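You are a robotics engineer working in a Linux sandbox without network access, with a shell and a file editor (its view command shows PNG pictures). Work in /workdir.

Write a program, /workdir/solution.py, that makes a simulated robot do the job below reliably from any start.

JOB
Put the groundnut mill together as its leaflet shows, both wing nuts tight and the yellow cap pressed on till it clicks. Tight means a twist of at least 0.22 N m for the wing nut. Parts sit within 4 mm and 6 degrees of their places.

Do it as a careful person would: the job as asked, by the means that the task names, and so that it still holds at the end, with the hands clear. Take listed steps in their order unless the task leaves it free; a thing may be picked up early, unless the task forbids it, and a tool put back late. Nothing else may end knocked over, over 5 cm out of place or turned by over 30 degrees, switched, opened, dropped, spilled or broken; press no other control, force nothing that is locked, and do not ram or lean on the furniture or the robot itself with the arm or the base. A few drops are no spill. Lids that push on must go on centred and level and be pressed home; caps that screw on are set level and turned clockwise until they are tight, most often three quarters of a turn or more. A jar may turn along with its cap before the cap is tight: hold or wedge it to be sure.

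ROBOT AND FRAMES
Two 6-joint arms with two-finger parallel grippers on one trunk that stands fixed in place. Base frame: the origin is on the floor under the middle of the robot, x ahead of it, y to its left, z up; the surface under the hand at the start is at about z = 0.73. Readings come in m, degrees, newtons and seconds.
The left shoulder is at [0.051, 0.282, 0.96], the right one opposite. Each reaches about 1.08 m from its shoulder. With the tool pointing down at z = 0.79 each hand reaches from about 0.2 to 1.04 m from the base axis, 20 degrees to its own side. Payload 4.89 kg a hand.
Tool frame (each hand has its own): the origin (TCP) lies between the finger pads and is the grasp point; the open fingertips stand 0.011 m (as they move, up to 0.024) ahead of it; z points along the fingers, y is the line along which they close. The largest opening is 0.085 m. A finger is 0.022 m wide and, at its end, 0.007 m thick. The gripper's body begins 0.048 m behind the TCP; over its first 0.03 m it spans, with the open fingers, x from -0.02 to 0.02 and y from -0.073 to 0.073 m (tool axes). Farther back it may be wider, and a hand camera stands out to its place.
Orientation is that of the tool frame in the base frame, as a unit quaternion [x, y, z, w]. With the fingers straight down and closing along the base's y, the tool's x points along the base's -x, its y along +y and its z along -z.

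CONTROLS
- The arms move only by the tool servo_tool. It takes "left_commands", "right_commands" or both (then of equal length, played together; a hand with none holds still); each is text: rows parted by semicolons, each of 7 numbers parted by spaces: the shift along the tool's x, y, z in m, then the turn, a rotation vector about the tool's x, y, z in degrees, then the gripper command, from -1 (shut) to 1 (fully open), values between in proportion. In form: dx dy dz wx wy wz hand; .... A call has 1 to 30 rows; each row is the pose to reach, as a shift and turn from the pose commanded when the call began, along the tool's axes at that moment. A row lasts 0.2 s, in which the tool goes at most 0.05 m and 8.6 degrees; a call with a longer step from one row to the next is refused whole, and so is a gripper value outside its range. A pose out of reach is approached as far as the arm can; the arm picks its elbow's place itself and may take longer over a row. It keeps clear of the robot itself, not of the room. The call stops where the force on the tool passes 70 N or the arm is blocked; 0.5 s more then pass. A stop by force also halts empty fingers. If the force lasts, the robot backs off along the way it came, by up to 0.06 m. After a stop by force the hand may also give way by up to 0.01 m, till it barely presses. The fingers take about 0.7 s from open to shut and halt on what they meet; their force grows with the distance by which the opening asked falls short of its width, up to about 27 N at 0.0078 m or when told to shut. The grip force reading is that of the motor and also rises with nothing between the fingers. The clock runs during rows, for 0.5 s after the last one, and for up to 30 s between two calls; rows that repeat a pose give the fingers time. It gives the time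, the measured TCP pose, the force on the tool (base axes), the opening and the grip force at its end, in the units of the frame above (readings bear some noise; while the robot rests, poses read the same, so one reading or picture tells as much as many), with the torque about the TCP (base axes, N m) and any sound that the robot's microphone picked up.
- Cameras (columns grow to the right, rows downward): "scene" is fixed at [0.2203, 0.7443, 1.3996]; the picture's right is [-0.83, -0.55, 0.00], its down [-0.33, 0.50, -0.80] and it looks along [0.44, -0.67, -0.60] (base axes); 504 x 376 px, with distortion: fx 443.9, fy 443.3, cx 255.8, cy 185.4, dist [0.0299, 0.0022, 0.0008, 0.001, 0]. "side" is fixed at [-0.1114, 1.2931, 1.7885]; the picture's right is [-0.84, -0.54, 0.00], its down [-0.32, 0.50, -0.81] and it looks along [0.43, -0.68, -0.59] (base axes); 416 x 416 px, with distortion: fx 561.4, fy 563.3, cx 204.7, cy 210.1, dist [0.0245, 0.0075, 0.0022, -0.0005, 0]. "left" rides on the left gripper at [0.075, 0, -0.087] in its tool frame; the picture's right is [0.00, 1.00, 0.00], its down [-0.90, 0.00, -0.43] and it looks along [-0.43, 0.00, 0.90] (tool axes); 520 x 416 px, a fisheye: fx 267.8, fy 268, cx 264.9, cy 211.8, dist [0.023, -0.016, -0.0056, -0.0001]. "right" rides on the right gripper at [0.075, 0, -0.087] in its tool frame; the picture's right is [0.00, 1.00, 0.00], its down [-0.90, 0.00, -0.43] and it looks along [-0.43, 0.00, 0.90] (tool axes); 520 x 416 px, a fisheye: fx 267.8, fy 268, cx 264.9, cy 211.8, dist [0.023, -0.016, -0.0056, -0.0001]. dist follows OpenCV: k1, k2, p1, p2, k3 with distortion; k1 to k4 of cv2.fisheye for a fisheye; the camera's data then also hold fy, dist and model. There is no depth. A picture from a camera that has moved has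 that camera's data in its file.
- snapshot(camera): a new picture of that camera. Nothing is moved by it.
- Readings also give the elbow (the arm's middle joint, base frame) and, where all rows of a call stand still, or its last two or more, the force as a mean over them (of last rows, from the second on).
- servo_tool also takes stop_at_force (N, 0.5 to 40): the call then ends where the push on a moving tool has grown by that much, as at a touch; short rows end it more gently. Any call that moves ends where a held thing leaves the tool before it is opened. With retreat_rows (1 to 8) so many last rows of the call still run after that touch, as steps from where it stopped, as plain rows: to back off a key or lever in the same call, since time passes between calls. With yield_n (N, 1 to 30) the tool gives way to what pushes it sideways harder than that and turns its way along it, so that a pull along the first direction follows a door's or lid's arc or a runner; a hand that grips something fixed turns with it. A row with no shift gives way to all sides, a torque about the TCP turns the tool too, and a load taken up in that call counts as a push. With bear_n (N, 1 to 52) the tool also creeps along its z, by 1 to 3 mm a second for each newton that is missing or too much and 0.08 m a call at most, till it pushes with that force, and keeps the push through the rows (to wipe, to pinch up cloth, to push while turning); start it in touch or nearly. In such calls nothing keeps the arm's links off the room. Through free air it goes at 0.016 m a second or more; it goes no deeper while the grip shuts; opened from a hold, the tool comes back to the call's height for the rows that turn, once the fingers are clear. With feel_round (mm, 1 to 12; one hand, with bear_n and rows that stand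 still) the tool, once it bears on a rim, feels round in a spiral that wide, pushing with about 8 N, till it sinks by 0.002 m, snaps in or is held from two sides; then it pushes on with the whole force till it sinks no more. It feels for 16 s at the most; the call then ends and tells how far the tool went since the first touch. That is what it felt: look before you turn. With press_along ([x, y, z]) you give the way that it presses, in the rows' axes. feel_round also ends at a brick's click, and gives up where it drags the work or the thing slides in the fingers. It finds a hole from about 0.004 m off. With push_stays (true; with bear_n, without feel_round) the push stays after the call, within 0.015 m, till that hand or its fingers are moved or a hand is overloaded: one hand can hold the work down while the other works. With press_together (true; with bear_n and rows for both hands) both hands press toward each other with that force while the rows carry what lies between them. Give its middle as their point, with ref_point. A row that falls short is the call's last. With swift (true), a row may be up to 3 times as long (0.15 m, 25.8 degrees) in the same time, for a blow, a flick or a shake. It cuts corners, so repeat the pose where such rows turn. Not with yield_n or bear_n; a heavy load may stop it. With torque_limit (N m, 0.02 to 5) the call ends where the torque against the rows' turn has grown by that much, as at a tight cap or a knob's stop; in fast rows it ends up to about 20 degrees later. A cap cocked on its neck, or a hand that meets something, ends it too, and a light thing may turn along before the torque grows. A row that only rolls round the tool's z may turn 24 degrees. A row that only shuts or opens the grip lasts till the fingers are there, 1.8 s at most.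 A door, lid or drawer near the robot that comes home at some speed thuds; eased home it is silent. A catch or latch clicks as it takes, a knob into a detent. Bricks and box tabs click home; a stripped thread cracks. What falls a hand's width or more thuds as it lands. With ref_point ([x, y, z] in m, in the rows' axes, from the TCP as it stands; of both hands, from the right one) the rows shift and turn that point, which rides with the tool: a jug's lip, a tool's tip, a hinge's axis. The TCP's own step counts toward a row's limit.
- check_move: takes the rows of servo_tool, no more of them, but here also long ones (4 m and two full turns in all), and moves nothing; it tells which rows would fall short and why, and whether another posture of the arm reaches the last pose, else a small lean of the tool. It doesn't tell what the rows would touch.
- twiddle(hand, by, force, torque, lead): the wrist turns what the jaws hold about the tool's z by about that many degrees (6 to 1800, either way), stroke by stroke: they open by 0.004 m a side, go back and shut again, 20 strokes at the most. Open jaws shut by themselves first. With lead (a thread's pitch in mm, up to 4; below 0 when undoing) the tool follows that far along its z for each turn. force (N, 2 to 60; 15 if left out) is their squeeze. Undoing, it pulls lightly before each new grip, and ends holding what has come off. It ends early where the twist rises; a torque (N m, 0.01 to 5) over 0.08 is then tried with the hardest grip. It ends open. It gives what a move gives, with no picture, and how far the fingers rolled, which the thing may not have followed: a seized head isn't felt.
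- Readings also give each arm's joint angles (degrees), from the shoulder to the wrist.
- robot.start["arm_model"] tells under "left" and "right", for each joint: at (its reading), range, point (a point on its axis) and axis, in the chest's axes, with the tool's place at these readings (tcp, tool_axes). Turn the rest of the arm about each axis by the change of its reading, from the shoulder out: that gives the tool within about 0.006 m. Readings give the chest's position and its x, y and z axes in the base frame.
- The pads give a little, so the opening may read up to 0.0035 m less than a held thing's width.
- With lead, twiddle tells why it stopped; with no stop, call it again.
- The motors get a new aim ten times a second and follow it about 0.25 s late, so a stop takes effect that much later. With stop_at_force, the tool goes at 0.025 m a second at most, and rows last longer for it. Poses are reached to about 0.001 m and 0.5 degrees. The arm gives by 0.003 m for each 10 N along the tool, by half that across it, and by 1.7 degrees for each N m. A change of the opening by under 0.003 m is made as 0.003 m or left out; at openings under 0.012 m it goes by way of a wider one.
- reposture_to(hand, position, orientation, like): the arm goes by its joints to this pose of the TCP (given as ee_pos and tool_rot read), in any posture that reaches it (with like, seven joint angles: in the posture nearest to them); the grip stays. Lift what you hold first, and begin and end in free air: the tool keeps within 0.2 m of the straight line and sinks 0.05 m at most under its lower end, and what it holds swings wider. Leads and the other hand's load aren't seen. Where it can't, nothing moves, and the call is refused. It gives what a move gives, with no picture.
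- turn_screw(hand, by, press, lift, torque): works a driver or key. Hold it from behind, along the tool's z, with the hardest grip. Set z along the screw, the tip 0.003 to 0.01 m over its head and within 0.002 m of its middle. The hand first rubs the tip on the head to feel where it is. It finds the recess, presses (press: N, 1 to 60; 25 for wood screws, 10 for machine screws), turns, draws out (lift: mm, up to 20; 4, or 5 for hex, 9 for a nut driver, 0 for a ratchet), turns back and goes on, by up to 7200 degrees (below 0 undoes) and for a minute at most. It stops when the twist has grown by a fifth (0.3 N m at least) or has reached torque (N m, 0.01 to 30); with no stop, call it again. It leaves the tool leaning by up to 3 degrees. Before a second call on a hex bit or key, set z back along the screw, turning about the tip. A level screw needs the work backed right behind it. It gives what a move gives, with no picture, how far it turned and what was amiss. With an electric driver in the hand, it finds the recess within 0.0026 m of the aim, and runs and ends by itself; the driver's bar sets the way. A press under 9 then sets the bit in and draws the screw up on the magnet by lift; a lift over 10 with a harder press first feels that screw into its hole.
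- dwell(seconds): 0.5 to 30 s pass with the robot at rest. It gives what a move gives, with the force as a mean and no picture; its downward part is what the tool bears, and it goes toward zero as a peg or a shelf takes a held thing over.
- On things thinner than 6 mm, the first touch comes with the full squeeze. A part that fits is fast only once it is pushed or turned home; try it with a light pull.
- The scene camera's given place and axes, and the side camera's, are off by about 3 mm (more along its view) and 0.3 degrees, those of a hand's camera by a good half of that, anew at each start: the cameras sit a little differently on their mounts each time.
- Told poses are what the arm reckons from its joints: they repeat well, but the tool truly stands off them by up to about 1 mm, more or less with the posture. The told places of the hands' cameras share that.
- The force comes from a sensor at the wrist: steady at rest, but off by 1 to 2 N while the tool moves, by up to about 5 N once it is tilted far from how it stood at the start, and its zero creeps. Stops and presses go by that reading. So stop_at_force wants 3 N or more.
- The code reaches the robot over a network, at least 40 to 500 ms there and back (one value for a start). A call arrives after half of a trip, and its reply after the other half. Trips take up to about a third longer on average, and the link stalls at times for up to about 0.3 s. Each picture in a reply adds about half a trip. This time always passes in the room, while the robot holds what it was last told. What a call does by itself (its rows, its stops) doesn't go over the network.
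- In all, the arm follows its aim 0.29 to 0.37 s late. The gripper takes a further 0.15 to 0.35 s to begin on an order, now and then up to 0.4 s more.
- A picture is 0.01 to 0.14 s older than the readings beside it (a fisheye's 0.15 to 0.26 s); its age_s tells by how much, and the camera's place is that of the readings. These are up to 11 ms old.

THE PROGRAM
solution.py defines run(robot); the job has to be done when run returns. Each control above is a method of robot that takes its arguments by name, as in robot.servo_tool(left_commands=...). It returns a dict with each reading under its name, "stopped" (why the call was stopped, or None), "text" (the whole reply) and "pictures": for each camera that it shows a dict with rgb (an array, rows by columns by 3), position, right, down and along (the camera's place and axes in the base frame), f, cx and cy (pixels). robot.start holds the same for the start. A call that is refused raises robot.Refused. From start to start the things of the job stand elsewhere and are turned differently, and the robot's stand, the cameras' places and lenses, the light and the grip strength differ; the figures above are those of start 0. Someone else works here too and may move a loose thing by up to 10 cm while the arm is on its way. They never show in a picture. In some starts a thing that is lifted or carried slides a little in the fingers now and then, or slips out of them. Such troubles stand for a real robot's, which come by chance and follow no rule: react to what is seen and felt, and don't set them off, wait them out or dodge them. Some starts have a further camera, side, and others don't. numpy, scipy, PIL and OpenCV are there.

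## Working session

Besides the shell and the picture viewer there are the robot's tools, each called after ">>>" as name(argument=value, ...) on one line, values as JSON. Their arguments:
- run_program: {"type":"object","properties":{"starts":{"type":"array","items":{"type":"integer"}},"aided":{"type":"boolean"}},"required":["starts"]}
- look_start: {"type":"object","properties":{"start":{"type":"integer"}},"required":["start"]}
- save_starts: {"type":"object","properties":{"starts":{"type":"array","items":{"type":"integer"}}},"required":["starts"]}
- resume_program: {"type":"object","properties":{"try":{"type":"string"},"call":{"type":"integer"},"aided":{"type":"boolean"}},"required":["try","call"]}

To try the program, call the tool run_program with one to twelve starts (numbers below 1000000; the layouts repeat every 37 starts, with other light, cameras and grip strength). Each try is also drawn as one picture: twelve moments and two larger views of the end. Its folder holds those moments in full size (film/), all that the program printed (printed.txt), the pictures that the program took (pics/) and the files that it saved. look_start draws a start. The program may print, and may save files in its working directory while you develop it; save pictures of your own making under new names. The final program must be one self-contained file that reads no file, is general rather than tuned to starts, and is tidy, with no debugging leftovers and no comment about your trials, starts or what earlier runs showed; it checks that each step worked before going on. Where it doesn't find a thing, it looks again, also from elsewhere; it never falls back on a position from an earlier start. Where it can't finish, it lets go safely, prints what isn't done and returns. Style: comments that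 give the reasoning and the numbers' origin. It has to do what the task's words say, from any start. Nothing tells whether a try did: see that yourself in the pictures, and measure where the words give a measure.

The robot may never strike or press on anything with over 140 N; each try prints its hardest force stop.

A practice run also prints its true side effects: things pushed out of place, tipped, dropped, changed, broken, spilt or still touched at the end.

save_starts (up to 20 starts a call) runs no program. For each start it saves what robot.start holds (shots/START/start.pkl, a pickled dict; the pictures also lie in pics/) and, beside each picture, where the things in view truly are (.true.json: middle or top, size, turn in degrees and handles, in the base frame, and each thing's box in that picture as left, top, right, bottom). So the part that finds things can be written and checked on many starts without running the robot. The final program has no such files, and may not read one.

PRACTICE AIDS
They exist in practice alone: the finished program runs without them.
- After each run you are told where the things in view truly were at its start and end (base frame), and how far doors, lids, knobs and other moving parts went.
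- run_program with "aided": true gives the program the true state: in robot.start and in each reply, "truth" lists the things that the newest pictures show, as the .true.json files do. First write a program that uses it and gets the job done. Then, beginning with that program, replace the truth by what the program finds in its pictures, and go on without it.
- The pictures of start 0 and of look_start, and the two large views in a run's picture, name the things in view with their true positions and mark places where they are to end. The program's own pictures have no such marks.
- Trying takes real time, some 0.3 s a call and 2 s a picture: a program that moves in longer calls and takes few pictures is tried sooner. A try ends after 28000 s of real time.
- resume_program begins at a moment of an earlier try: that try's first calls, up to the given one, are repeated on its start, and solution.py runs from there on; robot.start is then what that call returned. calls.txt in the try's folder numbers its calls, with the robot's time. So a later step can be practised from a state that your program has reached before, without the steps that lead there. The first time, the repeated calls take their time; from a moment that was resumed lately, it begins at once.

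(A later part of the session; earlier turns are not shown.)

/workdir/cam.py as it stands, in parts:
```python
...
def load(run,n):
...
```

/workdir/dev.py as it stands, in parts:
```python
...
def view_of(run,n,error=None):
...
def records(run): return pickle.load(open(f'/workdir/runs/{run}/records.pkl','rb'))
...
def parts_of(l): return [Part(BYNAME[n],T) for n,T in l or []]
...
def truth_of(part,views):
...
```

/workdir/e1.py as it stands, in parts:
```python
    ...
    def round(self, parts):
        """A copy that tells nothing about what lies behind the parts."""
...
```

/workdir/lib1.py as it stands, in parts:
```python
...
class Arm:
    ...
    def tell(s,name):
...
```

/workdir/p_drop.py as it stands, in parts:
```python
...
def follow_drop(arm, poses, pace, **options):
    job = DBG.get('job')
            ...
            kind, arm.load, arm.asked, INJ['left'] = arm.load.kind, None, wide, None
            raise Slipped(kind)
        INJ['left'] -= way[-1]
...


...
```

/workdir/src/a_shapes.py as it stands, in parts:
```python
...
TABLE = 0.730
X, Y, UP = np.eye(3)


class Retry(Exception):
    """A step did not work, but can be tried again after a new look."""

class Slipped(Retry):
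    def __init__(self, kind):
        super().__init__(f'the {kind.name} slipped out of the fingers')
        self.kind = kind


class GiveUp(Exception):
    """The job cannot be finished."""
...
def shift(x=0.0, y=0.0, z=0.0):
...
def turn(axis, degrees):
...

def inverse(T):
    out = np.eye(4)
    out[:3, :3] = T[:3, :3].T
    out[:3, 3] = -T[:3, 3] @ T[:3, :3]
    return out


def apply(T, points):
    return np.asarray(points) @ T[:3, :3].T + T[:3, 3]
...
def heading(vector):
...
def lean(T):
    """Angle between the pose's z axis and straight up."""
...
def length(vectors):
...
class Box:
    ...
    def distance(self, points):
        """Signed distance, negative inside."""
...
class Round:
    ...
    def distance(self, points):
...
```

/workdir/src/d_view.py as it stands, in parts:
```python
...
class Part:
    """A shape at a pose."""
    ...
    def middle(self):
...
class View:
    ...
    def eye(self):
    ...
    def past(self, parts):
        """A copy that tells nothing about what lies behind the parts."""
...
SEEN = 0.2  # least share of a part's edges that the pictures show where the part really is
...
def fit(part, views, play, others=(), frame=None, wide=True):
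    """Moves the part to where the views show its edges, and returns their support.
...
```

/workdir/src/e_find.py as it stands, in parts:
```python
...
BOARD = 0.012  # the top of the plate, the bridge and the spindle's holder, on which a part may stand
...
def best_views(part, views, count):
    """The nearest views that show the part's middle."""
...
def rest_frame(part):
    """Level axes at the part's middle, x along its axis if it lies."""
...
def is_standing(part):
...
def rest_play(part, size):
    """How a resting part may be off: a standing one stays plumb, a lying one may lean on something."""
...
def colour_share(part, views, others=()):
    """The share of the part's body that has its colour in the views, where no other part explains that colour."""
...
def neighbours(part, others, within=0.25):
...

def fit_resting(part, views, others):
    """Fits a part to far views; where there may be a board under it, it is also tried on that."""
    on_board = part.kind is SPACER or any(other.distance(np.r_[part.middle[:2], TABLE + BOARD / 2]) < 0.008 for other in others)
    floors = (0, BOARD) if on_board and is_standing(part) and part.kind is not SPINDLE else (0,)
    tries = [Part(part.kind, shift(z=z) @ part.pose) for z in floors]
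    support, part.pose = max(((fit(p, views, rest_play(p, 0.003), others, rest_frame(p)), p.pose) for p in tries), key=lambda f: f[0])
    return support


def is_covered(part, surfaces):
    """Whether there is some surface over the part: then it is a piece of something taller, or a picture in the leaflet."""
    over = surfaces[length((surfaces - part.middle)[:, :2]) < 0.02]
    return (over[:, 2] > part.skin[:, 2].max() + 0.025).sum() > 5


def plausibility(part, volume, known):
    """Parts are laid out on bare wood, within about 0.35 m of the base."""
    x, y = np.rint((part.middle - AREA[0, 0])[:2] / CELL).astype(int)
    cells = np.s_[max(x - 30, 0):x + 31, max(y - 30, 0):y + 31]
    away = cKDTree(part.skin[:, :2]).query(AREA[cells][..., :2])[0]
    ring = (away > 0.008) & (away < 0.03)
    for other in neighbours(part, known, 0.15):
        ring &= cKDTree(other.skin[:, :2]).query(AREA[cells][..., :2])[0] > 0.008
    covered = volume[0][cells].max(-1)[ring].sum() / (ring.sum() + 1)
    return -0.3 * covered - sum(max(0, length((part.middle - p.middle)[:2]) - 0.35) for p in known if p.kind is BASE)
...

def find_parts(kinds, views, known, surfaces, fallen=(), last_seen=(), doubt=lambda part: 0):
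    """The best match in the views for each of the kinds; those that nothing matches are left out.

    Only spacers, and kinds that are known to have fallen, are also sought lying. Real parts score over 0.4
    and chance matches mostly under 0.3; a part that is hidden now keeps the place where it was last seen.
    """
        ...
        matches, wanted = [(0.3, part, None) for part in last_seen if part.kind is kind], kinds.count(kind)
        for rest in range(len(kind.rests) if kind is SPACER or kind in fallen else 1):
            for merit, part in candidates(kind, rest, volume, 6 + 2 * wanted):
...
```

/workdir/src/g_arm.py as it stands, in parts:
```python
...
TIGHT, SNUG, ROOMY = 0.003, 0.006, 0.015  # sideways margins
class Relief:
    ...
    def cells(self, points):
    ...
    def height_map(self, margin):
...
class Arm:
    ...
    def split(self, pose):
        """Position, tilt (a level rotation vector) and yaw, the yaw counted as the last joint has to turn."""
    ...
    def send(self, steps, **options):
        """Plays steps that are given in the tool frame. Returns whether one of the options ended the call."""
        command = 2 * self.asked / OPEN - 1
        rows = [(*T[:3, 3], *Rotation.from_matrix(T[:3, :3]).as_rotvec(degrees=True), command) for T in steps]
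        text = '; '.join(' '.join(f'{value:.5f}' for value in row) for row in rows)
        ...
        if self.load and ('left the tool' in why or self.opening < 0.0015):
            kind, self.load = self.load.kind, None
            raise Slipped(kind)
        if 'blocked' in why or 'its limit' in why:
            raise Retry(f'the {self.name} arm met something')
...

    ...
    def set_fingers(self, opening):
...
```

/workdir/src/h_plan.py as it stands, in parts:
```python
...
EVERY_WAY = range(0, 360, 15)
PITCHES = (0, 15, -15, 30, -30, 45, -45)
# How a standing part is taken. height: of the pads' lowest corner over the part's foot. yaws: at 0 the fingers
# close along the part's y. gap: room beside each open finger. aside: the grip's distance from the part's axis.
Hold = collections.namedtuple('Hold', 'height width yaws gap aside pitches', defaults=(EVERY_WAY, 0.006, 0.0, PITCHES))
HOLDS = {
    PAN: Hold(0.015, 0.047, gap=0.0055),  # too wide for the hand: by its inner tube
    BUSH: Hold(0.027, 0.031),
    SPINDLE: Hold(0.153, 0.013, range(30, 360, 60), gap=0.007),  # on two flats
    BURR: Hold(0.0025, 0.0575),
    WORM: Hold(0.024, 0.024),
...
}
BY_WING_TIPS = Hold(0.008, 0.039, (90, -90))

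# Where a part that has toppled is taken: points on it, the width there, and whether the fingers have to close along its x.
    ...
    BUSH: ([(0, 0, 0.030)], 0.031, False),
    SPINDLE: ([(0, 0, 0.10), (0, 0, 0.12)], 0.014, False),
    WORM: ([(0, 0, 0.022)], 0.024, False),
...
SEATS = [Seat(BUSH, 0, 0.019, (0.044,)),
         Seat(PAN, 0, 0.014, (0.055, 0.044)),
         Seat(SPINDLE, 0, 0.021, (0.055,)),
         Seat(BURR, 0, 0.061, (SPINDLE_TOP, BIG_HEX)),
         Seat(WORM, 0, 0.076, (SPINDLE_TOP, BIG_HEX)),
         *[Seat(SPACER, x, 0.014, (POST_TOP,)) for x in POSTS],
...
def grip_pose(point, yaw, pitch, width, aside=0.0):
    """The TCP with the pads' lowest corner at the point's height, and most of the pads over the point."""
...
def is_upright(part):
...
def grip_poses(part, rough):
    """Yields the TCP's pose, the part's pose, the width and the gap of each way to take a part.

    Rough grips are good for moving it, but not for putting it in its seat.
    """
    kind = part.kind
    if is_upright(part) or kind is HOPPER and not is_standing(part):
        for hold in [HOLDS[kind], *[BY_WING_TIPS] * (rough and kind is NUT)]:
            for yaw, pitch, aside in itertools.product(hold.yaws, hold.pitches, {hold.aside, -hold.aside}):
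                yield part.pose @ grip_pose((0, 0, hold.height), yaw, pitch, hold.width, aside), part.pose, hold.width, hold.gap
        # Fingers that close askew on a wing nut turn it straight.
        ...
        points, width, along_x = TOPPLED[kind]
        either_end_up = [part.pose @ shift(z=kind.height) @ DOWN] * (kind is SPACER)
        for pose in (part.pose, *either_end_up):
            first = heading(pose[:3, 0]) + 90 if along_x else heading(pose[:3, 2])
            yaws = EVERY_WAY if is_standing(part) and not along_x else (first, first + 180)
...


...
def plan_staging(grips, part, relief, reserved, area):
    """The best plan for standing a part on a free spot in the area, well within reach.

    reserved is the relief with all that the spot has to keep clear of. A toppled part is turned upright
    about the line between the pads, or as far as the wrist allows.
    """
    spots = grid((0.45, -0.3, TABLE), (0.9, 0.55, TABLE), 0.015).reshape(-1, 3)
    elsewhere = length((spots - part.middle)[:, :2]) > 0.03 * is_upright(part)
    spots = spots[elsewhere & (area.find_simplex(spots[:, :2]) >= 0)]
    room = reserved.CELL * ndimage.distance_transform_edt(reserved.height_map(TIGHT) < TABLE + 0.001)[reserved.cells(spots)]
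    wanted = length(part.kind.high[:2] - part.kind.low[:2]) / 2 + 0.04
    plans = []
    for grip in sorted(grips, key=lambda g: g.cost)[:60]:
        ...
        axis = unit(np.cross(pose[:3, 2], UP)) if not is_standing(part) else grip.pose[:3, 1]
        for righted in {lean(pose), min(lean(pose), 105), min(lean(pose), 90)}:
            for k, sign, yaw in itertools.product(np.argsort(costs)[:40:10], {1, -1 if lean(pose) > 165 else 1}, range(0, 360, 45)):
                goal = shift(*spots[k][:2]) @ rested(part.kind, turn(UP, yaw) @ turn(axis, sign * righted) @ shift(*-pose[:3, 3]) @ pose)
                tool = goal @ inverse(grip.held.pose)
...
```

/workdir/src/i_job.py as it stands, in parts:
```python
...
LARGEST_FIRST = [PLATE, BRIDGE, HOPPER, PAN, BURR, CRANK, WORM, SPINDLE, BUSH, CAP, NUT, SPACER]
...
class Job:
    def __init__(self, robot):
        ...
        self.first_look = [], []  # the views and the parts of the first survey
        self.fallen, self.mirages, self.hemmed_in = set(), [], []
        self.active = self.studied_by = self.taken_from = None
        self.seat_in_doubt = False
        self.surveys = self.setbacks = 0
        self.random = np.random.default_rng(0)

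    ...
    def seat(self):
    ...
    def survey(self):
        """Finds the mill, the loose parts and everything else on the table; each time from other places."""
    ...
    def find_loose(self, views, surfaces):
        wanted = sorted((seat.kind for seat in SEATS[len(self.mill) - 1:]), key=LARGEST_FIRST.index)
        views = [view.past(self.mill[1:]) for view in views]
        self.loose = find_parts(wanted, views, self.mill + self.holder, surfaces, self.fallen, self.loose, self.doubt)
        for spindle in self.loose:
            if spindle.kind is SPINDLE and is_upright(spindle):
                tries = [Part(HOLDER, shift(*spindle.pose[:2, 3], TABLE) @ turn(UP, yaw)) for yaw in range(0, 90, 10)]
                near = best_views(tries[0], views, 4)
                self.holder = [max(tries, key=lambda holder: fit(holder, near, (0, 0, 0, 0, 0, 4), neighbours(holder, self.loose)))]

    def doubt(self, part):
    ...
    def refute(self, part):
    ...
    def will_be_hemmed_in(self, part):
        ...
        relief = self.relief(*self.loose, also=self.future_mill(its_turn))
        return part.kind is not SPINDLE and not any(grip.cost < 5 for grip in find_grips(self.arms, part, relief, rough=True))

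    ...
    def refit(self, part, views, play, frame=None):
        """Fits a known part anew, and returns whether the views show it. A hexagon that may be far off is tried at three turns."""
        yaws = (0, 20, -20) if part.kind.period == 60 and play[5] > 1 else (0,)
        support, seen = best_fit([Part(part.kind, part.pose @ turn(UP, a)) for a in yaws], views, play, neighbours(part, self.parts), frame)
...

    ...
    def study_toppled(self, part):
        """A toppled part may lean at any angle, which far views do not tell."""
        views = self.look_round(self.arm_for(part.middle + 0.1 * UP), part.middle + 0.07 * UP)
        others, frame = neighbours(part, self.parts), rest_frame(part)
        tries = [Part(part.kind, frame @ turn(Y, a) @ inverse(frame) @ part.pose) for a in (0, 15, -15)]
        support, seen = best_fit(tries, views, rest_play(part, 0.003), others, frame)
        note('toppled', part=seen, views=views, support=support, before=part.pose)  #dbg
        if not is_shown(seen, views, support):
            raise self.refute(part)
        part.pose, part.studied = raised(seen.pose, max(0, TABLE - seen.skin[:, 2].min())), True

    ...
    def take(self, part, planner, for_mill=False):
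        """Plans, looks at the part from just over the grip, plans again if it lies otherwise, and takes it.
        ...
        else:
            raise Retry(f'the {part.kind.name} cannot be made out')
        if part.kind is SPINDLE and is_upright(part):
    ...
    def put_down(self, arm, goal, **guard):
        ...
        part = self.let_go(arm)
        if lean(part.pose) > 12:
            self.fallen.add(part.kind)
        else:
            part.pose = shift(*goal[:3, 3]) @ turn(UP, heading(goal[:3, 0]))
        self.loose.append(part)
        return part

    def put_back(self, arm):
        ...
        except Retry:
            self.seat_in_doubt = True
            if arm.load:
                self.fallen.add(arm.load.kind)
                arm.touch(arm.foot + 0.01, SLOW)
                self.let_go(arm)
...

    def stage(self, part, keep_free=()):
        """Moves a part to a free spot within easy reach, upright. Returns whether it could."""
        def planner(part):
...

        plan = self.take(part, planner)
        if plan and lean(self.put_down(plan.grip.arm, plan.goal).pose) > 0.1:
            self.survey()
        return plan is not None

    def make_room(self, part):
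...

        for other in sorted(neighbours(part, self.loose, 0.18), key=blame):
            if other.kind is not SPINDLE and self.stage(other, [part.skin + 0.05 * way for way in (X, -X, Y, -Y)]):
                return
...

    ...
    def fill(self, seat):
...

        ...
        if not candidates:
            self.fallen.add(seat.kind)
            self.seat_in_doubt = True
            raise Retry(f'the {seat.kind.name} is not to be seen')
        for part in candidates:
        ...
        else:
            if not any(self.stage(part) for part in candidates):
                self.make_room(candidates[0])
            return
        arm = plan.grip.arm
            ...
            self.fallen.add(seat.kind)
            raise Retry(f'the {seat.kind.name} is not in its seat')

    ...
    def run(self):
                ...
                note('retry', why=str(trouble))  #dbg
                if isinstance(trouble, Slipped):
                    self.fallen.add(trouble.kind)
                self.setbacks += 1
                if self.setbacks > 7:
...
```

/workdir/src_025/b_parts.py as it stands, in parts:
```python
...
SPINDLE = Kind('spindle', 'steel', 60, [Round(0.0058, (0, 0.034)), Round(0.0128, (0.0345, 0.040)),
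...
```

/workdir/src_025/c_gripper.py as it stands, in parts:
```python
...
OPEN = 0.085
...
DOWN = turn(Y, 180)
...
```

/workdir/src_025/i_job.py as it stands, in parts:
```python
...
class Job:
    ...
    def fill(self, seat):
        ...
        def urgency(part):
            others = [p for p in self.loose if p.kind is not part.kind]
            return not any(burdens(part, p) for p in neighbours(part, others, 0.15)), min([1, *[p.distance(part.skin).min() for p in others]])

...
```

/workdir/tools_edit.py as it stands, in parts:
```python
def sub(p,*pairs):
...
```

```bash
cd /workdir; cat > t_k.py <<'EOF'
from dev import *
import sys,os
# support and colour of parts at their first-survey places, in later surveys: present or gone
pos=collections.defaultdict(list); neg=collections.defaultdict(list)
for d in sorted(glob.glob('runs/02[57]_*')):
    run=d.split('/')[1]
    if not os.path.exists(d+'/records.pkl'): continue
    try: R=records(run)
    except Exception: continue
    sv=[i for i,r in enumerate(R) if r['tag']=='survey']
    first=None
    for i in sv[:3]:
        V=[view_of(run,n) for n in R[i]['views'][::2]]
        fl=[r for r in R[i:] if r['mill']][0]; mill=parts_of(fl['mill']); loose=parts_of(fl['loose'])
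        if first is None: first=loose; continue
        V2=[v.past(mill[1:]) for v in V]
        for p in first:
            if p.kind is HOLDER or p.kind is CAP: continue
            t=truth_of(p,V)
            there=t is not None and length((p.middle-t['centre'])[:2])<0.006
            near=best_views(p,V2,4); q=Part(p.kind,p.pose); others=neighbours(p,mill+loose,0.15); others=[o for o in others if length(o.middle-p.middle)>0.008]
            if len(near)<2: s=c=-1
            else: s=fit(q,near,rest_play(q,0.0015),others,rest_frame(q)); c=colour_share(q,near,others)
            (pos if there else neg)[p.kind.name].append((round(s,2),round(float(c),2)))
for k in pos:
    print(k,'there',sorted(pos[k])[:6],'mincol',min(c for s,c in pos[k]),'| gone',sorted(neg[k])[-4:], 'maxcol',max([c for s,c in neg[k]] or [0]))
EOF
python3 t_k.py 2>&1 | sed 's/np.float64//g' | cut -c1-330
```

```text
crank there [((0.38), 0.89), ((0.38), 0.89), ((0.39), 0.67), ((0.39), 0.85), ((0.4), 0.73), ((0.4), 0.88)] mincol 0.54 | gone [((0.41), 0.91), ((0.43), 0.92)] maxcol 0.92
wing nut there [(-1, -1.0), ((0.18), 0.57), ((0.19), 0.59), ((0.24), 0.57), ((0.26), 0.73), ((0.27), 0.73)] mincol -1.0 | gone [((0.06), 0.0), ((0.08), 0.0), ((0.09), 0.0), ((0.12), 0.17)] maxcol 0.17
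plate there [((0.46), 0.74), ((0.48), 0.68), ((0.48), 0.87), ((0.49), 0.87), ((0.5), 0.87), ((0.51), 0.85)] mincol 0.68 | gone [((0.06), 0.0), ((0.06), 0.0), ((0.14), 0.36), ((0.15), 0.37)] maxcol 0.37
bridge there [((0.57), 0.62), ((0.57), 0.72), ((0.58), 0.69), ((0.58), 0.69), ((0.6), 0.74), ((0.62), 0.64)] mincol 0.6 | gone [((0.12), 0.0), ((0.12), 0.0), ((0.65), 0.78), ((0.69), 0.78)] maxcol 0.78
burr there [((0.47), 0.81), ((0.48), 0.79), ((0.51), 0.84), ((0.52), 0.85), ((0.55), 0.97), ((0.69), 0.9)] mincol 0.79 | gone [((0.06), 0.0), ((0.06), 0.11), ((0.56), 0.85), ((0.61), 0.85)] maxcol 0.85
worm there [((0.51), 0.89), ((0.59), 0.79), ((0.61), 0.88), ((0.62), 0.88), ((0.64), 0.78), ((0.7), 0.89)] mincol 0.78 | gone [((0.08), 0.0), ((0.12), 0.0), ((0.59), 0.83), ((0.64), 0.88)] maxcol 0.88
spindle there [((0.3), 0.54), ((0.31), 0.39), ((0.34), 0.54), ((0.34), 0.6), ((0.35), 0.47), ((0.36), 0.44)] mincol 0.39 | gone [((0.11), 0.0), ((0.15), 0.0), ((0.28), 0.66), ((0.29), 0.64)] maxcol 0.66
spacer there [((0.23), 0.17), ((0.38), 0.87), ((0.38), 0.97), ((0.39), 0.98), ((0.43), 0.79), ((0.45), 0.84)] mincol 0.17 | gone [((0.12), 0.0), ((0.35), 0.11), ((0.66), 0.9), ((0.68), 0.91)] maxcol 0.91
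hopper there [((0.64), 0.86), ((0.65), 0.86), ((0.66), 0.78), ((0.67), 0.83), ((0.69), 0.83), ((0.74), 0.78)] mincol 0.78 | gone [((0.07), 0.29), ((0.09), 0.18), ((0.71), 0.87), ((0.74), 0.89)] maxcol 0.89
pan there [((0.55), 0.88), ((0.56), 0.88), ((0.66), 0.91)] mincol 0.88 | gone [((0.03), 0.19), ((0.04), 0.0), ((0.57), 0.82), ((0.59), 0.88)] maxcol 0.88
bush there [((0.59), 0.9), ((0.63), 0.94)] mincol 0.9 | gone [((0.11), 0.0), ((0.13), 0.0), ((0.53), 0.87), ((0.57), 0.87)] maxcol 0.87
```

```bash
cd /workdir; cp -r src src_028; cat > e1.py <<'EOF'
from tools_edit import sub
sub('a_shapes.py',('''def inverse(T):
    out = np.eye(4)
    out[:3, :3] = T[:3, :3].T
    out[:3, 3] = -T[:3, 3] @ T[:3, :3]
    return out


''',''),
('''X, Y, UP = np.eye(3)
''','''X, Y, UP = np.eye(3)
inverse = np.linalg.inv  # not the transpose, with which rounding errors would grow from fit to fit
'''))
sub('e_find.py',
('''def fit_resting(part, views, others):
    """Fits a part to far views; where there may be a board under it, it is also tried on that."""
    on_board = part.kind is SPACER or any(other.distance(np.r_[part.middle[:2], TABLE + BOARD / 2]) < 0.008 for other in others)
    floors = (0, BOARD) if on_board and is_standing(part) and part.kind is not SPINDLE else (0,)
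    tries = [Part(part.kind, shift(z=z) @ part.pose) for z in floors]
    support, part.pose = max(((fit(p, views, rest_play(p, 0.003), others, rest_frame(p)), p.pose) for p in tries), key=lambda f: f[0])
    return support
''','''def fit_resting(part, views, others):
    """Fits a part to far views; where there may be a board under it, it is also tried on that."""
    def fitted(z):
        tried = Part(part.kind, shift(z=z) @ part.pose)
        return fit(tried, views, rest_play(part, 0.003), others, rest_frame(tried)), tried

    def has_board(tried, within):
        return part.kind is SPACER or any(other.distance(np.r_[tried.middle[:2], TABLE + BOARD / 2]) < within for other in others)

    support, best = fitted(0)
    if is_standing(part) and part.kind is not SPINDLE and has_board(part, 0.008):
        high_support, high = fitted(BOARD)
        if high_support > support and has_board(high, 0.001):
            support, best = high_support, high
    part.pose = best.pose
    return support


def is_still_there(part, views, others):
    near, others, seen = best_views(part, views, 4), neighbours(part, others, 0.15), Part(part.kind, part.pose)
    if len(near) < 2 or fit(seen, near, rest_play(part, 0.0015), others, rest_frame(part)) < 1.25 * SEEN:
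        return False
    return colour_share(seen, near, others) > 0.35 and length(seen.middle - part.middle) < 0.003
'''),
('''def find_parts(kinds, views, known, surfaces, fallen=(), last_seen=(), doubt=lambda part: 0):''',
 '''def find_parts(kinds, views, known, surfaces, toppled=False, last_seen=(), doubt=lambda part: 0):'''),
('''    Only spacers, and kinds that are known to have fallen, are also sought lying. Real parts score over 0.4
''','''    Spacers are also sought lying, and so is everything if it may have toppled. Real parts score over 0.4
'''),
('''kind is SPACER or kind in fallen else 1''','''kind is SPACER or toppled else 1'''))
sub('i_job.py',
('''        wanted = sorted((seat.kind for seat in SEATS[len(self.mill) - 1:]), key=LARGEST_FIRST.index)
        views = [view.past(self.mill[1:]) for view in views]
        self.loose = find_parts(wanted, views, self.mill + self.holder, surfaces, self.fallen, self.loose, self.doubt)
        for spindle in self.loose:
''','''        views = [view.past(self.mill[1:]) for view in views]
        kept = [part for part in self.loose if is_still_there(part, views, self.parts)]
        missing = collections.Counter(seat.kind for seat in SEATS[len(self.mill) - 1:]) - collections.Counter(p.kind for p in kept)
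        found = find_parts(sorted(missing.elements(), key=LARGEST_FIRST.index), views, self.mill + self.holder + kept, surfaces,
                           self.area is not None, [part for part in self.loose if part not in kept], self.doubt)
        self.loose = kept + found
        for spindle in found:
'''),
('''        self.fallen, self.mirages, self.hemmed_in = set(), [], []''','''        self.mirages, self.hemmed_in = [], []'''),
('''        self.surveys = self.setbacks = 0''','''        self.surveys = self.setbacks = self.detours = 0'''),
('''        if lean(part.pose) > 12:
            self.fallen.add(part.kind)
        else:
            part.pose = shift(*goal[:3, 3]) @ turn(UP, heading(goal[:3, 0]))
''','''        if lean(part.pose) < 12:
            part.pose = shift(*goal[:3, 3]) @ turn(UP, heading(goal[:3, 0]))
'''),
('''                self.fallen.add(arm.load.kind)
''',''),
('''            self.fallen.add(seat.kind)
            self.seat_in_doubt = True
''','''            self.seat_in_doubt = True
'''),
('''            self.fallen.add(seat.kind)
            raise Retry(f'the {seat.kind.name} is not in its seat')''','''            raise Retry(f'the {seat.kind.name} is not in its seat')'''),
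('''                if isinstance(trouble, Slipped):
                    self.fallen.add(trouble.kind)
''',''),
('''        else:
            if not any(self.stage(part) for part in candidates):
''','''        else:
            self.detours += 1
            if self.detours % 4 == 0:
                raise Retry(f'there is no way to put the {seat.kind.name} in')
            if not any(self.stage(part) for part in candidates):
'''),
('''            self.setbacks = 0
        # Once''','''            self.setbacks = self.detours = 0
        # Once'''),
('''            raise Retry(f'the {part.kind.name} cannot be made out')''','''            raise self.refute(part)'''),
('''        yaws = (0, 20, -20) if part.kind.period == 60 and play[5] > 1 else (0,)''','''        yaws = (0, 20, -20) if part.kind.period == 60 and play[5] > 1 and is_standing(part) else (0,)'''),
('''        """A toppled part may lean at any angle, which far views do not tell."""''','''        """Far views do not tell at what angle a toppled part leans, nor always which end of it is which."""'''),
('''        tries = [Part(part.kind, frame @ turn(Y, a) @ inverse(frame) @ part.pose) for a in (0, 15, -15)]
''','''        turns = [turn(UP, yaw) @ turn(Y, pitch) for yaw in (0, 180) for pitch in ((0,) if part.kind is SPINDLE else (0, 15, -15))]
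        tries = [Part(part.kind, frame @ turned @ inverse(frame) @ part.pose) for turned in turns]
'''))
sub('a_shapes.py',('''class Slipped(Retry):
    def __init__(self, kind):
        super().__init__(f'the {kind.name} slipped out of the fingers')
        self.kind = kind


''',''))
sub('g_arm.py',('''            raise Slipped(kind)''','''            raise Retry(f'the {kind.name} slipped out of the fingers')'''))
sub('/workdir/p_drop.py',('''raise Slipped(kind)''','''raise Retry(f'the {kind.name} slipped out of the fingers')'''))
EOF
python3 e1.py; grep -n "fallen" src/*.py; grep -h "left the tool" runs/027_*/log.txt | cut -c1-420 | head -12
```

```text
 256.9    . 124 l 29 [0.5765 0.3231 0.771 ] roll 30.2 tilt 28.7 w 0.0000 F [-1.5, 2.1, 1.1] tw 0.03 [] ['stopped in row 6 (left hand): the held thing left the tool; the commanded pose is now the measured one']
1142.1    . 501 l 24 [0.8953 0.1569 0.7856] roll 104.2 tilt 15.5 w 0.0000 F [-1.0, -1.7, -0.1] tw -0.03 [] ['stopped in row 6 (left hand): the held thing left the tool; the commanded pose is now the measured one']
1006.3    . 442 l 24 [0.8944 0.1721 0.7809] roll 93.2 tilt 0.3 w 0.0000 F [-0.1, -0.7, 0.6] tw 0.03 [] ['stopped in row 7 (left hand): the held thing left the tool; the commanded pose is now the measured one']
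 886.3    . 401 l 26 [0.6059 0.056  0.7697] roll -32.4 tilt 0.1 w 0.0035 F [-1.2, -0.1, 0.9] tw -0.00 [] ['stopped in row 7 (left hand): the held thing left the tool; the commanded pose is now the measured one']
 887.4    . 402 l 15 [0.6056 0.0559 0.8348] roll -32.3 tilt 0.3 w 0.0000 F [-0.5, 0.1, -0.2] tw 0.02 [] ['stopped in row 3 (left hand): the held thing left the tool; the commanded pose is now the measured one']
 119.7    . 62 l 22 [0.6604 0.2489 0.8431] roll 45.1 tilt 0.5 w 0.0000 F [-0.2, 0.0, 0.4] tw 0.01 [] ['stopped in row 6 (left hand): the held thing left the tool; the commanded pose is now the measured one']
```

```bash
cd /workdir; cat > e1.py <<'EOF'
from tools_edit import sub
sub('g_arm.py',
('''        command = 2 * self.asked / OPEN - 1
''','''        command, width = 2 * self.asked / OPEN - 1, self.opening
'''),
('''            kind, self.load = self.load.kind, None
''','''            kind, self.load = self.load.kind, None
            self.set_fingers(min(round(width + 0.014, 3), OPEN))  # lest they catch it again by some corner
'''))
sub('h_plan.py',
('''# close along the part's y. gap: room beside each open finger. aside: the grip's distance from the part's axis.
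Hold = collections.namedtuple('Hold', 'height width yaws gap aside pitches', defaults=(EVERY_WAY, 0.006, 0.0, PITCHES))''',
'''# close along the part's y. gap: room beside each open finger. aside: the grip's distance from the upright axis at x.
Hold = collections.namedtuple('Hold', 'height width yaws gap aside pitches x', defaults=(EVERY_WAY, 0.006, 0.0, PITCHES, 0.0))'''),
('''BY_WING_TIPS = Hold(0.008, 0.039, (90, -90))
''','''# Good for moving a part, but not for putting it in its seat: the nut by its wing tips, the crank by its knob.
ROUGH_HOLDS = {NUT: [Hold(0.008, 0.039, (90, -90))], CRANK: [Hold(0.028, 0.021, (60, 90, 120, -60, -90, -120), x=0.0855)]}
'''),
('''    SPINDLE: ([(0, 0, 0.10), (0, 0, 0.12)], 0.014, False),''','''    SPINDLE: ([(0, 0, z) for z in (0.08, 0.10, 0.12, 0.14)], 0.014, False),'''),
('''    """Yields the TCP's pose, the part's pose, the width and the gap of each way to take a part.

    Rough grips are good for moving it, but not for putting it in its seat.
    """
''','''    """Yields the TCP's pose, the part's pose once it is gripped, the width and the gap of each way to take a part."""
'''),
('''        for hold in [HOLDS[kind], *[BY_WING_TIPS] * (rough and kind is NUT)]:''','''        for hold in [HOLDS[kind], *ROUGH_HOLDS.get(kind, []) * rough]:'''),
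('''part.pose @ grip_pose((0, 0, hold.height), yaw, pitch, hold.width, aside), part.pose''','''part.pose @ grip_pose((hold.x, 0, hold.height), yaw, pitch, hold.width, aside), part.pose'''),
('''        either_end_up = [part.pose @ shift(z=kind.height) @ DOWN] * (kind is SPACER)
        for pose in (part.pose, *either_end_up):
''','''        # A spacer goes on either end up; the fingers roll the spindle till two of its flats face them.
        poses = {SPACER: [part.pose, part.pose @ shift(z=kind.height) @ DOWN], SPINDLE: [part.pose @ turn(UP, heading(part.pose[2]) + 30)]}
        for pose in poses.get(kind, [part.pose]):
'''),
('''    """The best plan for standing a part on a free spot in the area, well within reach.

    reserved is the relief with all that the spot has to keep clear of. A toppled part is turned upright
    about the line between the pads, or as far as the wrist allows.
    """
''','''    """The best plan for standing a part on a free spot in the area, well within reach.

    reserved is the relief with all that the spot has to keep clear of. A toppled part is turned upright
    about the line between the pads, or as far as the wrist allows. The spindle cannot stand; it is laid
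    with its foot away from the robot, so that a hand that leans outward can take it by its upper half.
    """
'''),
('''    room = reserved.CELL * ndimage.distance_transform_edt(reserved.height_map(TIGHT) < TABLE + 0.001)[reserved.cells(spots)]
    wanted = length(part.kind.high[:2] - part.kind.low[:2]) / 2 + 0.04
''','''    lies = part.kind is SPINDLE
    free = reserved.CELL * ndimage.distance_transform_edt(reserved.height_map(TIGHT) < TABLE + 0.001)
    room = np.min([free[reserved.cells(spots + way * X)] for way in np.linspace(-0.09, 0.07, 9) * lies], axis=0)
    wanted = length(part.kind.high[:2] - part.kind.low[:2]) / 2 + 0.04
'''),
('''        for righted in {lean(pose), min(lean(pose), 105), min(lean(pose), 90)}:
            for k, sign, yaw in itertools.product(np.argsort(costs)[:40:10], {1, -1 if lean(pose) > 165 else 1}, range(0, 360, 45)):
''','''        yaws = 180 - heading(pose[:3, 2]) + np.array([0, 15, -15, 30, -30]) if lies else range(0, 360, 45)
        for righted in {0} if lies else {lean(pose), min(lean(pose), 105), min(lean(pose), 90)}:
            for k, sign, yaw in itertools.product(np.argsort(costs)[:40:10], {1, -1 if lean(pose) > 165 else 1}, yaws):
'''))
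sub('i_job.py',
('''        plan = self.take(part, planner)
        if plan and lean(self.put_down(plan.grip.arm, plan.goal).pose) > 0.1:
            self.survey()
''','''        plan = None if part.kind is SPINDLE and is_upright(part) else self.take(part, planner)
        if plan and lean(self.put_down(plan.grip.arm, plan.goal).pose) > 0.1:
            self.survey()
'''),
('''        """Moves a part to a free spot within easy reach, upright. Returns whether it could."""''','''        """Moves a part to a free spot within easy reach, and returns whether it could. The spindle stays in its holder."""'''),
('''            if other.kind is not SPINDLE and self.stage(''','''            if self.stage('''),
('''        return part.kind is not SPINDLE and not any(''','''        return not any('''))
EOF
python3 e1.py; sed -i "s/^CHANCE = .*/CHANCE = {'spindle': .8, 'worm': .1, 'hopper': .5, 'wing nut': .2, 'crank': .6, 'cap': .8}/" p_drop.py; python3 build.py patch p_drop.py
```

```text
2094 lines
```

>>> run_program(starts=[13,21,22,23,24,26], aided=true)

```text
start 13: the program ran to its end; ended at 1137 s after 507 calls; force stops 0; side effects: none; picture: runs/029_start13/film.png
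truly, at the start (base frame, m): mill base middle [0.835, 0.137, 0.823], turned 9.0 degrees; paste pan middle [0.815, 0.291, 0.747], turned -83.0 degrees; spindle bush middle [0.637, 0.026, 0.748], turned -110.0 degrees; mill spindle middle [0.755, -0.015, 0.843], turned -91.0 degrees; grinding burr middle [0.553, 0.353, 0.737], turned 9.0 degrees; feed worm middle [0.823, 0.389, 0.75], turned -57.0 degrees; post spacer middle [0.717, -0.105, 0.762], turned 118.0 degrees; post spacer middle [0.714, -0.169, 0.762], turned 147.0 degrees; post spacer middle [0.773, -0.089, 0.762], turned 38.0 degrees; post spacer middle [0.915, -0.124, 0.762], turned 127.0 degrees; grinding plate middle [0.628, 0.157, 0.736], turned -86.0 degrees; mill hopper middle [0.671, 0.361, 0.76], turned -67.0 degrees; mill bridge middle [0.55, 0.125, 0.736], turned -90.0 degrees; mill crank middle [0.536, -0.109, 0.759], turned 47.0 degrees; wing nut middle [0.854, 0.03, 0.739], turned -173.0 degrees; wing nut middle [0.642, -0.043, 0.739], turned 106.0 degrees
truly, at the end (base frame, m): mill base middle [0.835, 0.137, 0.823], turned 9.0 degrees; paste pan middle [0.836, 0.138, 0.761], turned -89.0 degrees; spindle bush middle [0.835, 0.137, 0.767], turned -101.0 degrees; mill spindle middle [0.799, 0.074, 0.777], turned -116.0 degrees; grinding burr middle [0.553, 0.353, 0.737], turned 9.0 degrees; feed worm middle [0.823, 0.389, 0.75], turned -57.0 degrees; post spacer middle [0.717, -0.105, 0.762], turned 118.0 degrees; post spacer middle [0.714, -0.169, 0.762], turned 147.0 degrees; post spacer middle [0.773, -0.089, 0.762], turned 38.0 degrees; post spacer middle [0.915, -0.124, 0.762], turned 127.0 degrees; grinding plate middle [0.628, 0.157, 0.736], turned -86.0 degrees; mill hopper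 middle [0.671, 0.361, 0.76], turned -67.0 degrees; mill bridge middle [0.55, 0.125, 0.736], turned -90.0 degrees; mill crank middle [0.536, -0.109, 0.759], turned 47.0 degrees; wing nut middle [0.854, 0.03, 0.739], turned -173.0 degrees; wing nut middle [0.642, -0.043, 0.739], turned 106.0 degrees
Trying again: the spindle slipped out of the fingers.
Trying again: the spindle is not to be seen.
Trying again: the spindle is not where it was.
Trying again: the fingers did not get the spindle.
Trying again: the spindle is not where it was.
Trying again: the fingers did not get the spindle.
Trying again: the fingers did not get the spindle.
Trying again: the fingers did not get the spindle.
Not done, because the fingers did not get the spindle. Still to mount: spindle, burr, worm, spacer, spacer, plate, hopper, spacer, spacer, bridge, wing nut, wing nut, crank, cap

start 21: the program ran to its end; ended at 756 s after 407 calls; force stops 0; side effects: none; picture: runs/029_start21/film.png
truly, at the start (base frame, m): mill base middle [0.804, 0.101, 0.823], turned -94.0 degrees; paste pan middle [1.004, 0.301, 0.747], turned -93.0 degrees; spindle bush middle [0.959, 0.131, 0.748], turned 75.0 degrees; mill spindle middle [0.861, -0.115, 0.843], turned -76.0 degrees; grinding burr middle [0.611, 0.321, 0.737], turned -156.0 degrees; feed worm middle [0.88, 0.366, 0.75], turned 1.0 degrees; post spacer middle [0.914, 0.216, 0.762], turned -148.0 degrees; post spacer middle [0.846, -0.212, 0.762], turned 32.0 degrees; post spacer middle [0.946, 0.023, 0.762], turned -101.0 degrees; post spacer middle [0.674, -0.003, 0.762], turned 114.0 degrees; grinding plate middle [0.679, 0.089, 0.736], turned -90.0 degrees; mill hopper middle [0.766, 0.27, 0.76], turned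 -73.0 degrees; mill bridge middle [0.609, 0.062, 0.736], turned -90.0 degrees; mill crank middle [0.668, -0.167, 0.759], turned -109.0 degrees; wing nut middle [0.626, 0.222, 0.739], turned -27.0 degrees; wing nut middle [0.659, -0.056, 0.739], turned 39.0 degrees
truly, at the end (base frame, m): mill base middle [0.804, 0.101, 0.823], turned -94.0 degrees; paste pan middle [1.004, 0.301, 0.747], turned -93.0 degrees; spindle bush middle [0.935, 0.109, 0.744], turned 38.0 degrees; mill spindle middle [0.861, -0.115, 0.843], turned -76.0 degrees; grinding burr middle [0.611, 0.321, 0.737], turned -156.0 degrees; feed worm middle [0.88, 0.366, 0.75], turned 1.0 degrees; post spacer middle [0.691, 0.321, 0.762], turned -148.0 degrees; post spacer middle [0.846, -0.212, 0.762], turned 32.0 degrees; post spacer middle [0.824, 0.35, 0.762], turned -101.0 degrees; post spacer middle [0.674, -0.003, 0.762], turned 114.0 degrees; grinding plate middle [0.679, 0.089, 0.736], turned -90.0 degrees; mill hopper middle [0.766, 0.27, 0.76], turned -73.0 degrees; mill bridge middle [0.609, 0.062, 0.736], turned -90.0 degrees; mill crank middle [0.668, -0.167, 0.759], turned -109.0 degrees; wing nut middle [0.626, 0.222, 0.739], turned -27.0 degrees; wing nut middle [0.659, -0.056, 0.739], turned 39.0 degrees
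Trying again: the bush slipped out of the fingers.
Trying again: there is no way to take the bush.
Trying again: there is no way to put the bush in.
Trying again: there is no way to take the bush.
Trying again: there is no way to take the bush.
Trying again: there is no way to take the bush.
Trying again: there is no way to put the bush in.
Trying again: there is no way to take the bush.
Not done, because there is no way to take the bush. Still to mount: bush, pan, spindle, burr, worm, spacer, spacer, plate, hopper, spacer, spacer, bridge, wing nut, wing nut, crank, cap

start 22: the program ran to its end; ended at 2567 s after 1231 calls; force stops 0; side effects: none; picture: runs/029_start22/film.png
truly, at the start (base frame, m): mill base middle [0.758, 0.067, 0.823], turned 89.0 degrees; paste pan middle [0.776, 0.351, 0.747], turned 93.0 degrees; spindle bush middle [0.84, 0.243, 0.748], turned 70.0 degrees; mill spindle middle [0.801, -0.119, 0.843], turned -94.0 degrees; grinding burr middle [0.529, 0.332, 0.737], turned -8.0 degrees; feed worm middle [0.586, 0.166, 0.75], turned -14.0 degrees; post spacer middle [0.725, -0.133, 0.762], turned -83.0 degrees; post spacer middle [0.506, -0.048, 0.762], turned 6.0 degrees; post spacer middle [0.604, -0.213, 0.762], turned 148.0 degrees; post spacer middle [0.721, -0.211, 0.762], turned -80.0 degrees; grinding plate middle [0.602, 0.044, 0.736], turned -79.0 degrees; mill hopper middle [0.65, 0.303, 0.76], turned 107.0 degrees; mill bridge middle [0.474, 0.201, 0.736], turned 84.0 degrees; mill crank middle [0.588, -0.119, 0.759], turned -96.0 degrees; wing nut middle [0.53, -0.146, 0.739], turned -100.0 degrees; wing nut middle [0.85, 0.025, 0.739], turned 118.0 degrees
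truly, at the end (base frame, m): mill base middle [0.758, 0.067, 0.823], turned 89.0 degrees; paste pan middle [0.758, 0.068, 0.761], turned 78.0 degrees; spindle bush middle [0.758, 0.067, 0.767], turned 55.0 degrees; mill spindle middle [0.758, 0.068, 0.852], turned -85.0 degrees; grinding burr middle [0.758, 0.068, 0.798], turned -27.0 degrees; feed worm middle [0.758, 0.068, 0.826], turned -24.0 degrees; post spacer middle [0.757, -0.001, 0.853], turned -68.0 degrees; post spacer middle [0.759, 0.135, 0.776], turned 29.0 degrees; post spacer middle [0.757, -0.001, 0.776], turned 144.0 degrees; post spacer middle [0.758, 0.135, 0.853], turned -35.0 degrees; grinding plate middle [0.758, 0.067, 0.814], turned -91.0 degrees; mill hopper middle [0.758, 0.067, 0.841], turned 54.0 degrees; mill bridge middle [0.758, 0.067, 0.891], turned 89.0 degrees; mill crank middle [0.588, -0.119, 0.759], turned -96.0 degrees; wing nut middle [0.757, -0.001, 0.906], turned -88.0 degrees; wing nut middle [0.824, 0.069, 0.739], turned 87.0 degrees
Trying again: the spindle slipped out of the fingers.
Trying again: there is no way to take the spindle.
Trying again: the worm is not where it was.
Trying again: the hopper slipped out of the fingers.
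Trying again: the wing nut slipped out of the fingers.
Trying again: the wing nut has shifted in the fingers.
Trying again: there is no way to take the wing nut.
Trying again: there is no way to take the wing nut.
Trying again: there is no way to take the wing nut.
Trying again: there is no way to put the wing nut in.
Trying again: there is no way to take the wing nut.
Trying again: there is no way to take the wing nut.
Trying again: there is no way to take the wing nut.
Trying again: there is no way to put the wing nut in.
Not done, because there is no way to put the wing nut in. Still to mount: wing nut, crank, cap

start 23: the program ran to its end; ended at 2107 s after 988 calls; force stops 0; side effects: none; picture: runs/029_start23/film.png
truly, at the start (base frame, m): mill base middle [0.807, 0.18, 0.823], turned -90.0 degrees; paste pan middle [0.906, 0.414, 0.747], turned -13.0 degrees; spindle bush middle [0.904, 0.309, 0.748], turned 74.0 degrees; mill spindle middle [0.838, -0.031, 0.843], turned -94.0 degrees; grinding burr middle [0.58, 0.381, 0.737], turned -123.0 degrees; feed worm middle [0.722, 0.534, 0.75], turned 96.0 degrees; post spacer middle [0.625, 0.287, 0.762], turned 50.0 degrees; post spacer middle [0.957, -0.108, 0.762], turned -134.0 degrees; post spacer middle [0.661, 0.032, 0.762], turned 168.0 degrees; post spacer middle [0.941, 0.154, 0.762], turned 53.0 degrees; grinding plate middle [0.667, 0.235, 0.736], turned -92.0 degrees; mill hopper middle [0.735, 0.414, 0.76], turned -33.0 degrees; mill bridge middle [0.6, 0.175, 0.736], turned -90.0 degrees; mill crank middle [0.684, -0.056, 0.759], turned 171.0 degrees; wing nut middle [0.915, 0.235, 0.739], turned -31.0 degrees; wing nut middle [0.856, 0.065, 0.739], turned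 -171.0 degrees
truly, at the end (base frame, m): mill base middle [0.807, 0.18, 0.823], turned -90.0 degrees; paste pan middle [0.807, 0.18, 0.761], turned -28.0 degrees; spindle bush middle [0.807, 0.18, 0.767], turned 62.0 degrees; mill spindle middle [0.807, 0.18, 0.852], turned 89.0 degrees; grinding burr middle [0.807, 0.18, 0.798], turned -152.0 degrees; feed worm middle [0.807, 0.18, 0.826], turned 90.0 degrees; post spacer middle [0.806, 0.112, 0.776], turned 50.0 degrees; post spacer middle [0.806, 0.112, 0.853], turned -137.0 degrees; post spacer middle [0.808, 0.248, 0.776], turned 166.0 degrees; post spacer middle [0.89, 0.194, 0.739], turned -146.0 degrees; grinding plate middle [0.807, 0.18, 0.814], turned -90.0 degrees; mill hopper middle [0.807, 0.179, 0.841], turned -50.0 degrees; mill bridge middle [0.6, 0.175, 0.736], turned -90.0 degrees; mill crank middle [0.684, -0.056, 0.759], turned 171.0 degrees; wing nut middle [0.838, 0.44, 0.739], turned -41.0 degrees; wing nut middle [0.795, 0.365, 0.739], turned 122.0 degrees
Trying again: the spindle slipped out of the fingers.
Trying again: there is no way to take the spindle.
Trying again: there is no way to put the spindle in.
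Trying again: the left arm has no free way.
Trying again: the spacer slipped out of the fingers.
Trying again: there is no way to take the spacer.
Trying again: there is no way to take the spacer.
Trying again: there is no way to put the spacer in.
Trying again: there is no way to take the spacer.
Trying again: there is no way to take the spacer.
Trying again: there is no way to take the spacer.
Trying again: there is no way to put the spacer in.
Trying again: there is no way to take the spacer.
Not done, because there is no way to take the spacer. Still to mount: spacer, bridge, wing nut, wing nut, crank, cap

start 24: the program ran to its end; ended at 687 s after 295 calls; force stops 0; side effects: none; picture: runs/029_start24/film.png
truly, at the start (base frame, m): mill base middle [0.742, 0.065, 0.823], turned -86.0 degrees; paste pan middle [0.804, 0.248, 0.747], turned -150.0 degrees; spindle bush middle [0.477, 0.378, 0.748], turned 99.0 degrees; mill spindle middle [0.744, -0.123, 0.843], turned -90.0 degrees; grinding burr middle [0.519, 0.285, 0.737], turned -60.0 degrees; feed worm middle [0.624, 0.226, 0.75], turned -139.0 degrees; post spacer middle [0.668, 0.224, 0.762], turned 172.0 degrees; post spacer middle [0.71, -0.065, 0.774], turned 82.0 degrees; post spacer middle [0.627, 0.017, 0.774], turned 98.0 degrees; post spacer middle [0.596, -0.192, 0.762], turned 39.0 degrees; grinding plate middle [0.619, 0.085, 0.736], turned -87.0 degrees; mill hopper middle [0.652, 0.337, 0.76], turned -90.0 degrees; mill bridge middle [0.535, 0.056, 0.736], turned -99.0 degrees; mill crank middle [0.524, -0.118, 0.759], turned -60.0 degrees; wing nut middle [0.859, 0.053, 0.739], turned -76.0 degrees; wing nut middle [0.906, -0.159, 0.739], turned 149.0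 degrees
truly, at the end (base frame, m): mill base middle [0.742, 0.065, 0.823], turned -86.0 degrees; paste pan middle [0.743, 0.065, 0.761], turned -163.0 degrees; spindle bush middle [0.742, 0.065, 0.767], turned 84.0 degrees; mill spindle middle [0.808, -0.01, 0.766], turned 136.0 degrees; grinding burr middle [0.519, 0.285, 0.737], turned -60.0 degrees; feed worm middle [0.624, 0.226, 0.75], turned -139.0 degrees; post spacer middle [0.668, 0.224, 0.762], turned 172.0 degrees; post spacer middle [0.723, -0.039, 0.749], turned 139.0 degrees; post spacer middle [0.624, 0.013, 0.774], turned 76.0 degrees; post spacer middle [0.596, -0.192, 0.762], turned 39.0 degrees; grinding plate middle [0.643, 0.079, 0.736], turned -109.0 degrees; mill hopper middle [0.652, 0.337, 0.76], turned -90.0 degrees; mill bridge middle [0.535, 0.056, 0.736], turned -99.0 degrees; mill crank middle [0.524, -0.118, 0.759], turned -60.0 degrees; wing nut middle [0.859, 0.053, 0.739], turned -76.0 degrees; wing nut middle [0.906, -0.159, 0.739], turned 149.0 degrees
Trying again: the spindle slipped out of the fingers.
Trying again: the spindle is not in its seat.
 line 1412, in <lambda>
    self.holder = [max(tries, key=lambda holder: fit(holder, near, (0, 0, 0, 0, 0, 4), neighbours(holder, self.loose)))]
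                                                 ~~~^^^^^^^^^^^^^^^^^^^^^^^^^^^^^^^^^^^^^^^^^^^^^^^^^^^^^^^^^^^^^^^^^^
  File "solution.py", line 552, in fit
    edges = Edges(part, views, others, 12.0 if stage == 'search' else 3.0)
  File "solution.py", line 472, in __init__
    self.points, self.slopes, self.profiles = map(np.vstack, zip(*found))
    ^^^^^^^^^^^^^^^^^^^^^^^^^^^^^^^^^^^^^^^
ValueError: not enough values to unpack (expected 3, got 0)

start 26: the program ran to its end; ended at 1890 s after 792 calls; force stops 0; side effects: none; picture: runs/029_start26/film.png
truly, at the start (base frame, m): mill base middle [0.847, 0.09, 0.823], turned -87.0 degrees; paste pan middle [0.909, 0.277, 0.747], turned 32.0 degrees; spindle bush middle [0.955, 0.116, 0.748], turned 52.0 degrees; mill spindle middle [0.864, -0.081, 0.843], turned -87.0 degrees; grinding burr middle [0.631, 0.341, 0.737], turned 23.0 degrees; feed worm middle [0.575, 0.477, 0.75], turned 151.0 degrees; post spacer middle [0.73, 0.211, 0.762], turned 127.0 degrees; post spacer middle [0.644, 0.069, 0.762], turned 115.0 degrees; post spacer middle [0.716, -0.164, 0.762], turned -65.0 degrees; post spacer middle [0.766, -0.105, 0.762], turned -158.0 degrees; grinding plate middle [0.698, 0.161, 0.736], turned -79.0 degrees; mill hopper middle [0.746, 0.311, 0.76], turned -90.0 degrees; mill bridge middle [0.583, 0.147, 0.736], turned 94.0 degrees; mill crank middle [0.593, -0.175, 0.759], turned 142.0 degrees; wing nut middle [0.687, -0.006, 0.739], turned 148.0 degrees; wing nut middle [0.996, -0.116, 0.739], turned 163.0 degrees
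truly, at the end (base frame, m): mill base middle [0.847, 0.09, 0.823], turned -87.0 degrees; paste pan middle [0.847, 0.089, 0.761], turned 19.0 degrees; spindle bush middle [0.847, 0.089, 0.767], turned 12.0 degrees; mill spindle middle [0.847, 0.089, 0.852], turned -28.0 degrees; grinding burr middle [0.848, 0.089, 0.799], turned -26.0 degrees; feed worm middle [0.848, 0.089, 0.826], turned 92.0 degrees; post spacer middle [0.85, 0.022, 0.776], turned 146.0 degrees; post spacer middle [0.85, 0.022, 0.853], turned 118.0 degrees; post spacer middle [0.844, 0.157, 0.853], turned -47.0 degrees; post spacer middle [0.844, 0.158, 0.776], turned -163.0 degrees; grinding plate middle [0.847, 0.09, 0.814], turned -87.0 degrees; mill hopper middle [0.847, 0.089, 0.841], turned -102.0 degrees; mill bridge middle [0.848, 0.09, 0.891], turned 93.0 degrees; mill crank middle [0.849, 0.046, 0.952], turned -88.0 degrees; wing nut middle [0.85, 0.022, 0.906], turned 124.0 degrees; wing nut middle [0.844, 0.158, 0.906], turned 171.0 degrees
Trying again: the hopper slipped out of the fingers.
Trying again: the crank slipped out of the fingers.
Trying again: the cap slipped out of the fingers.
The mill is together.
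```

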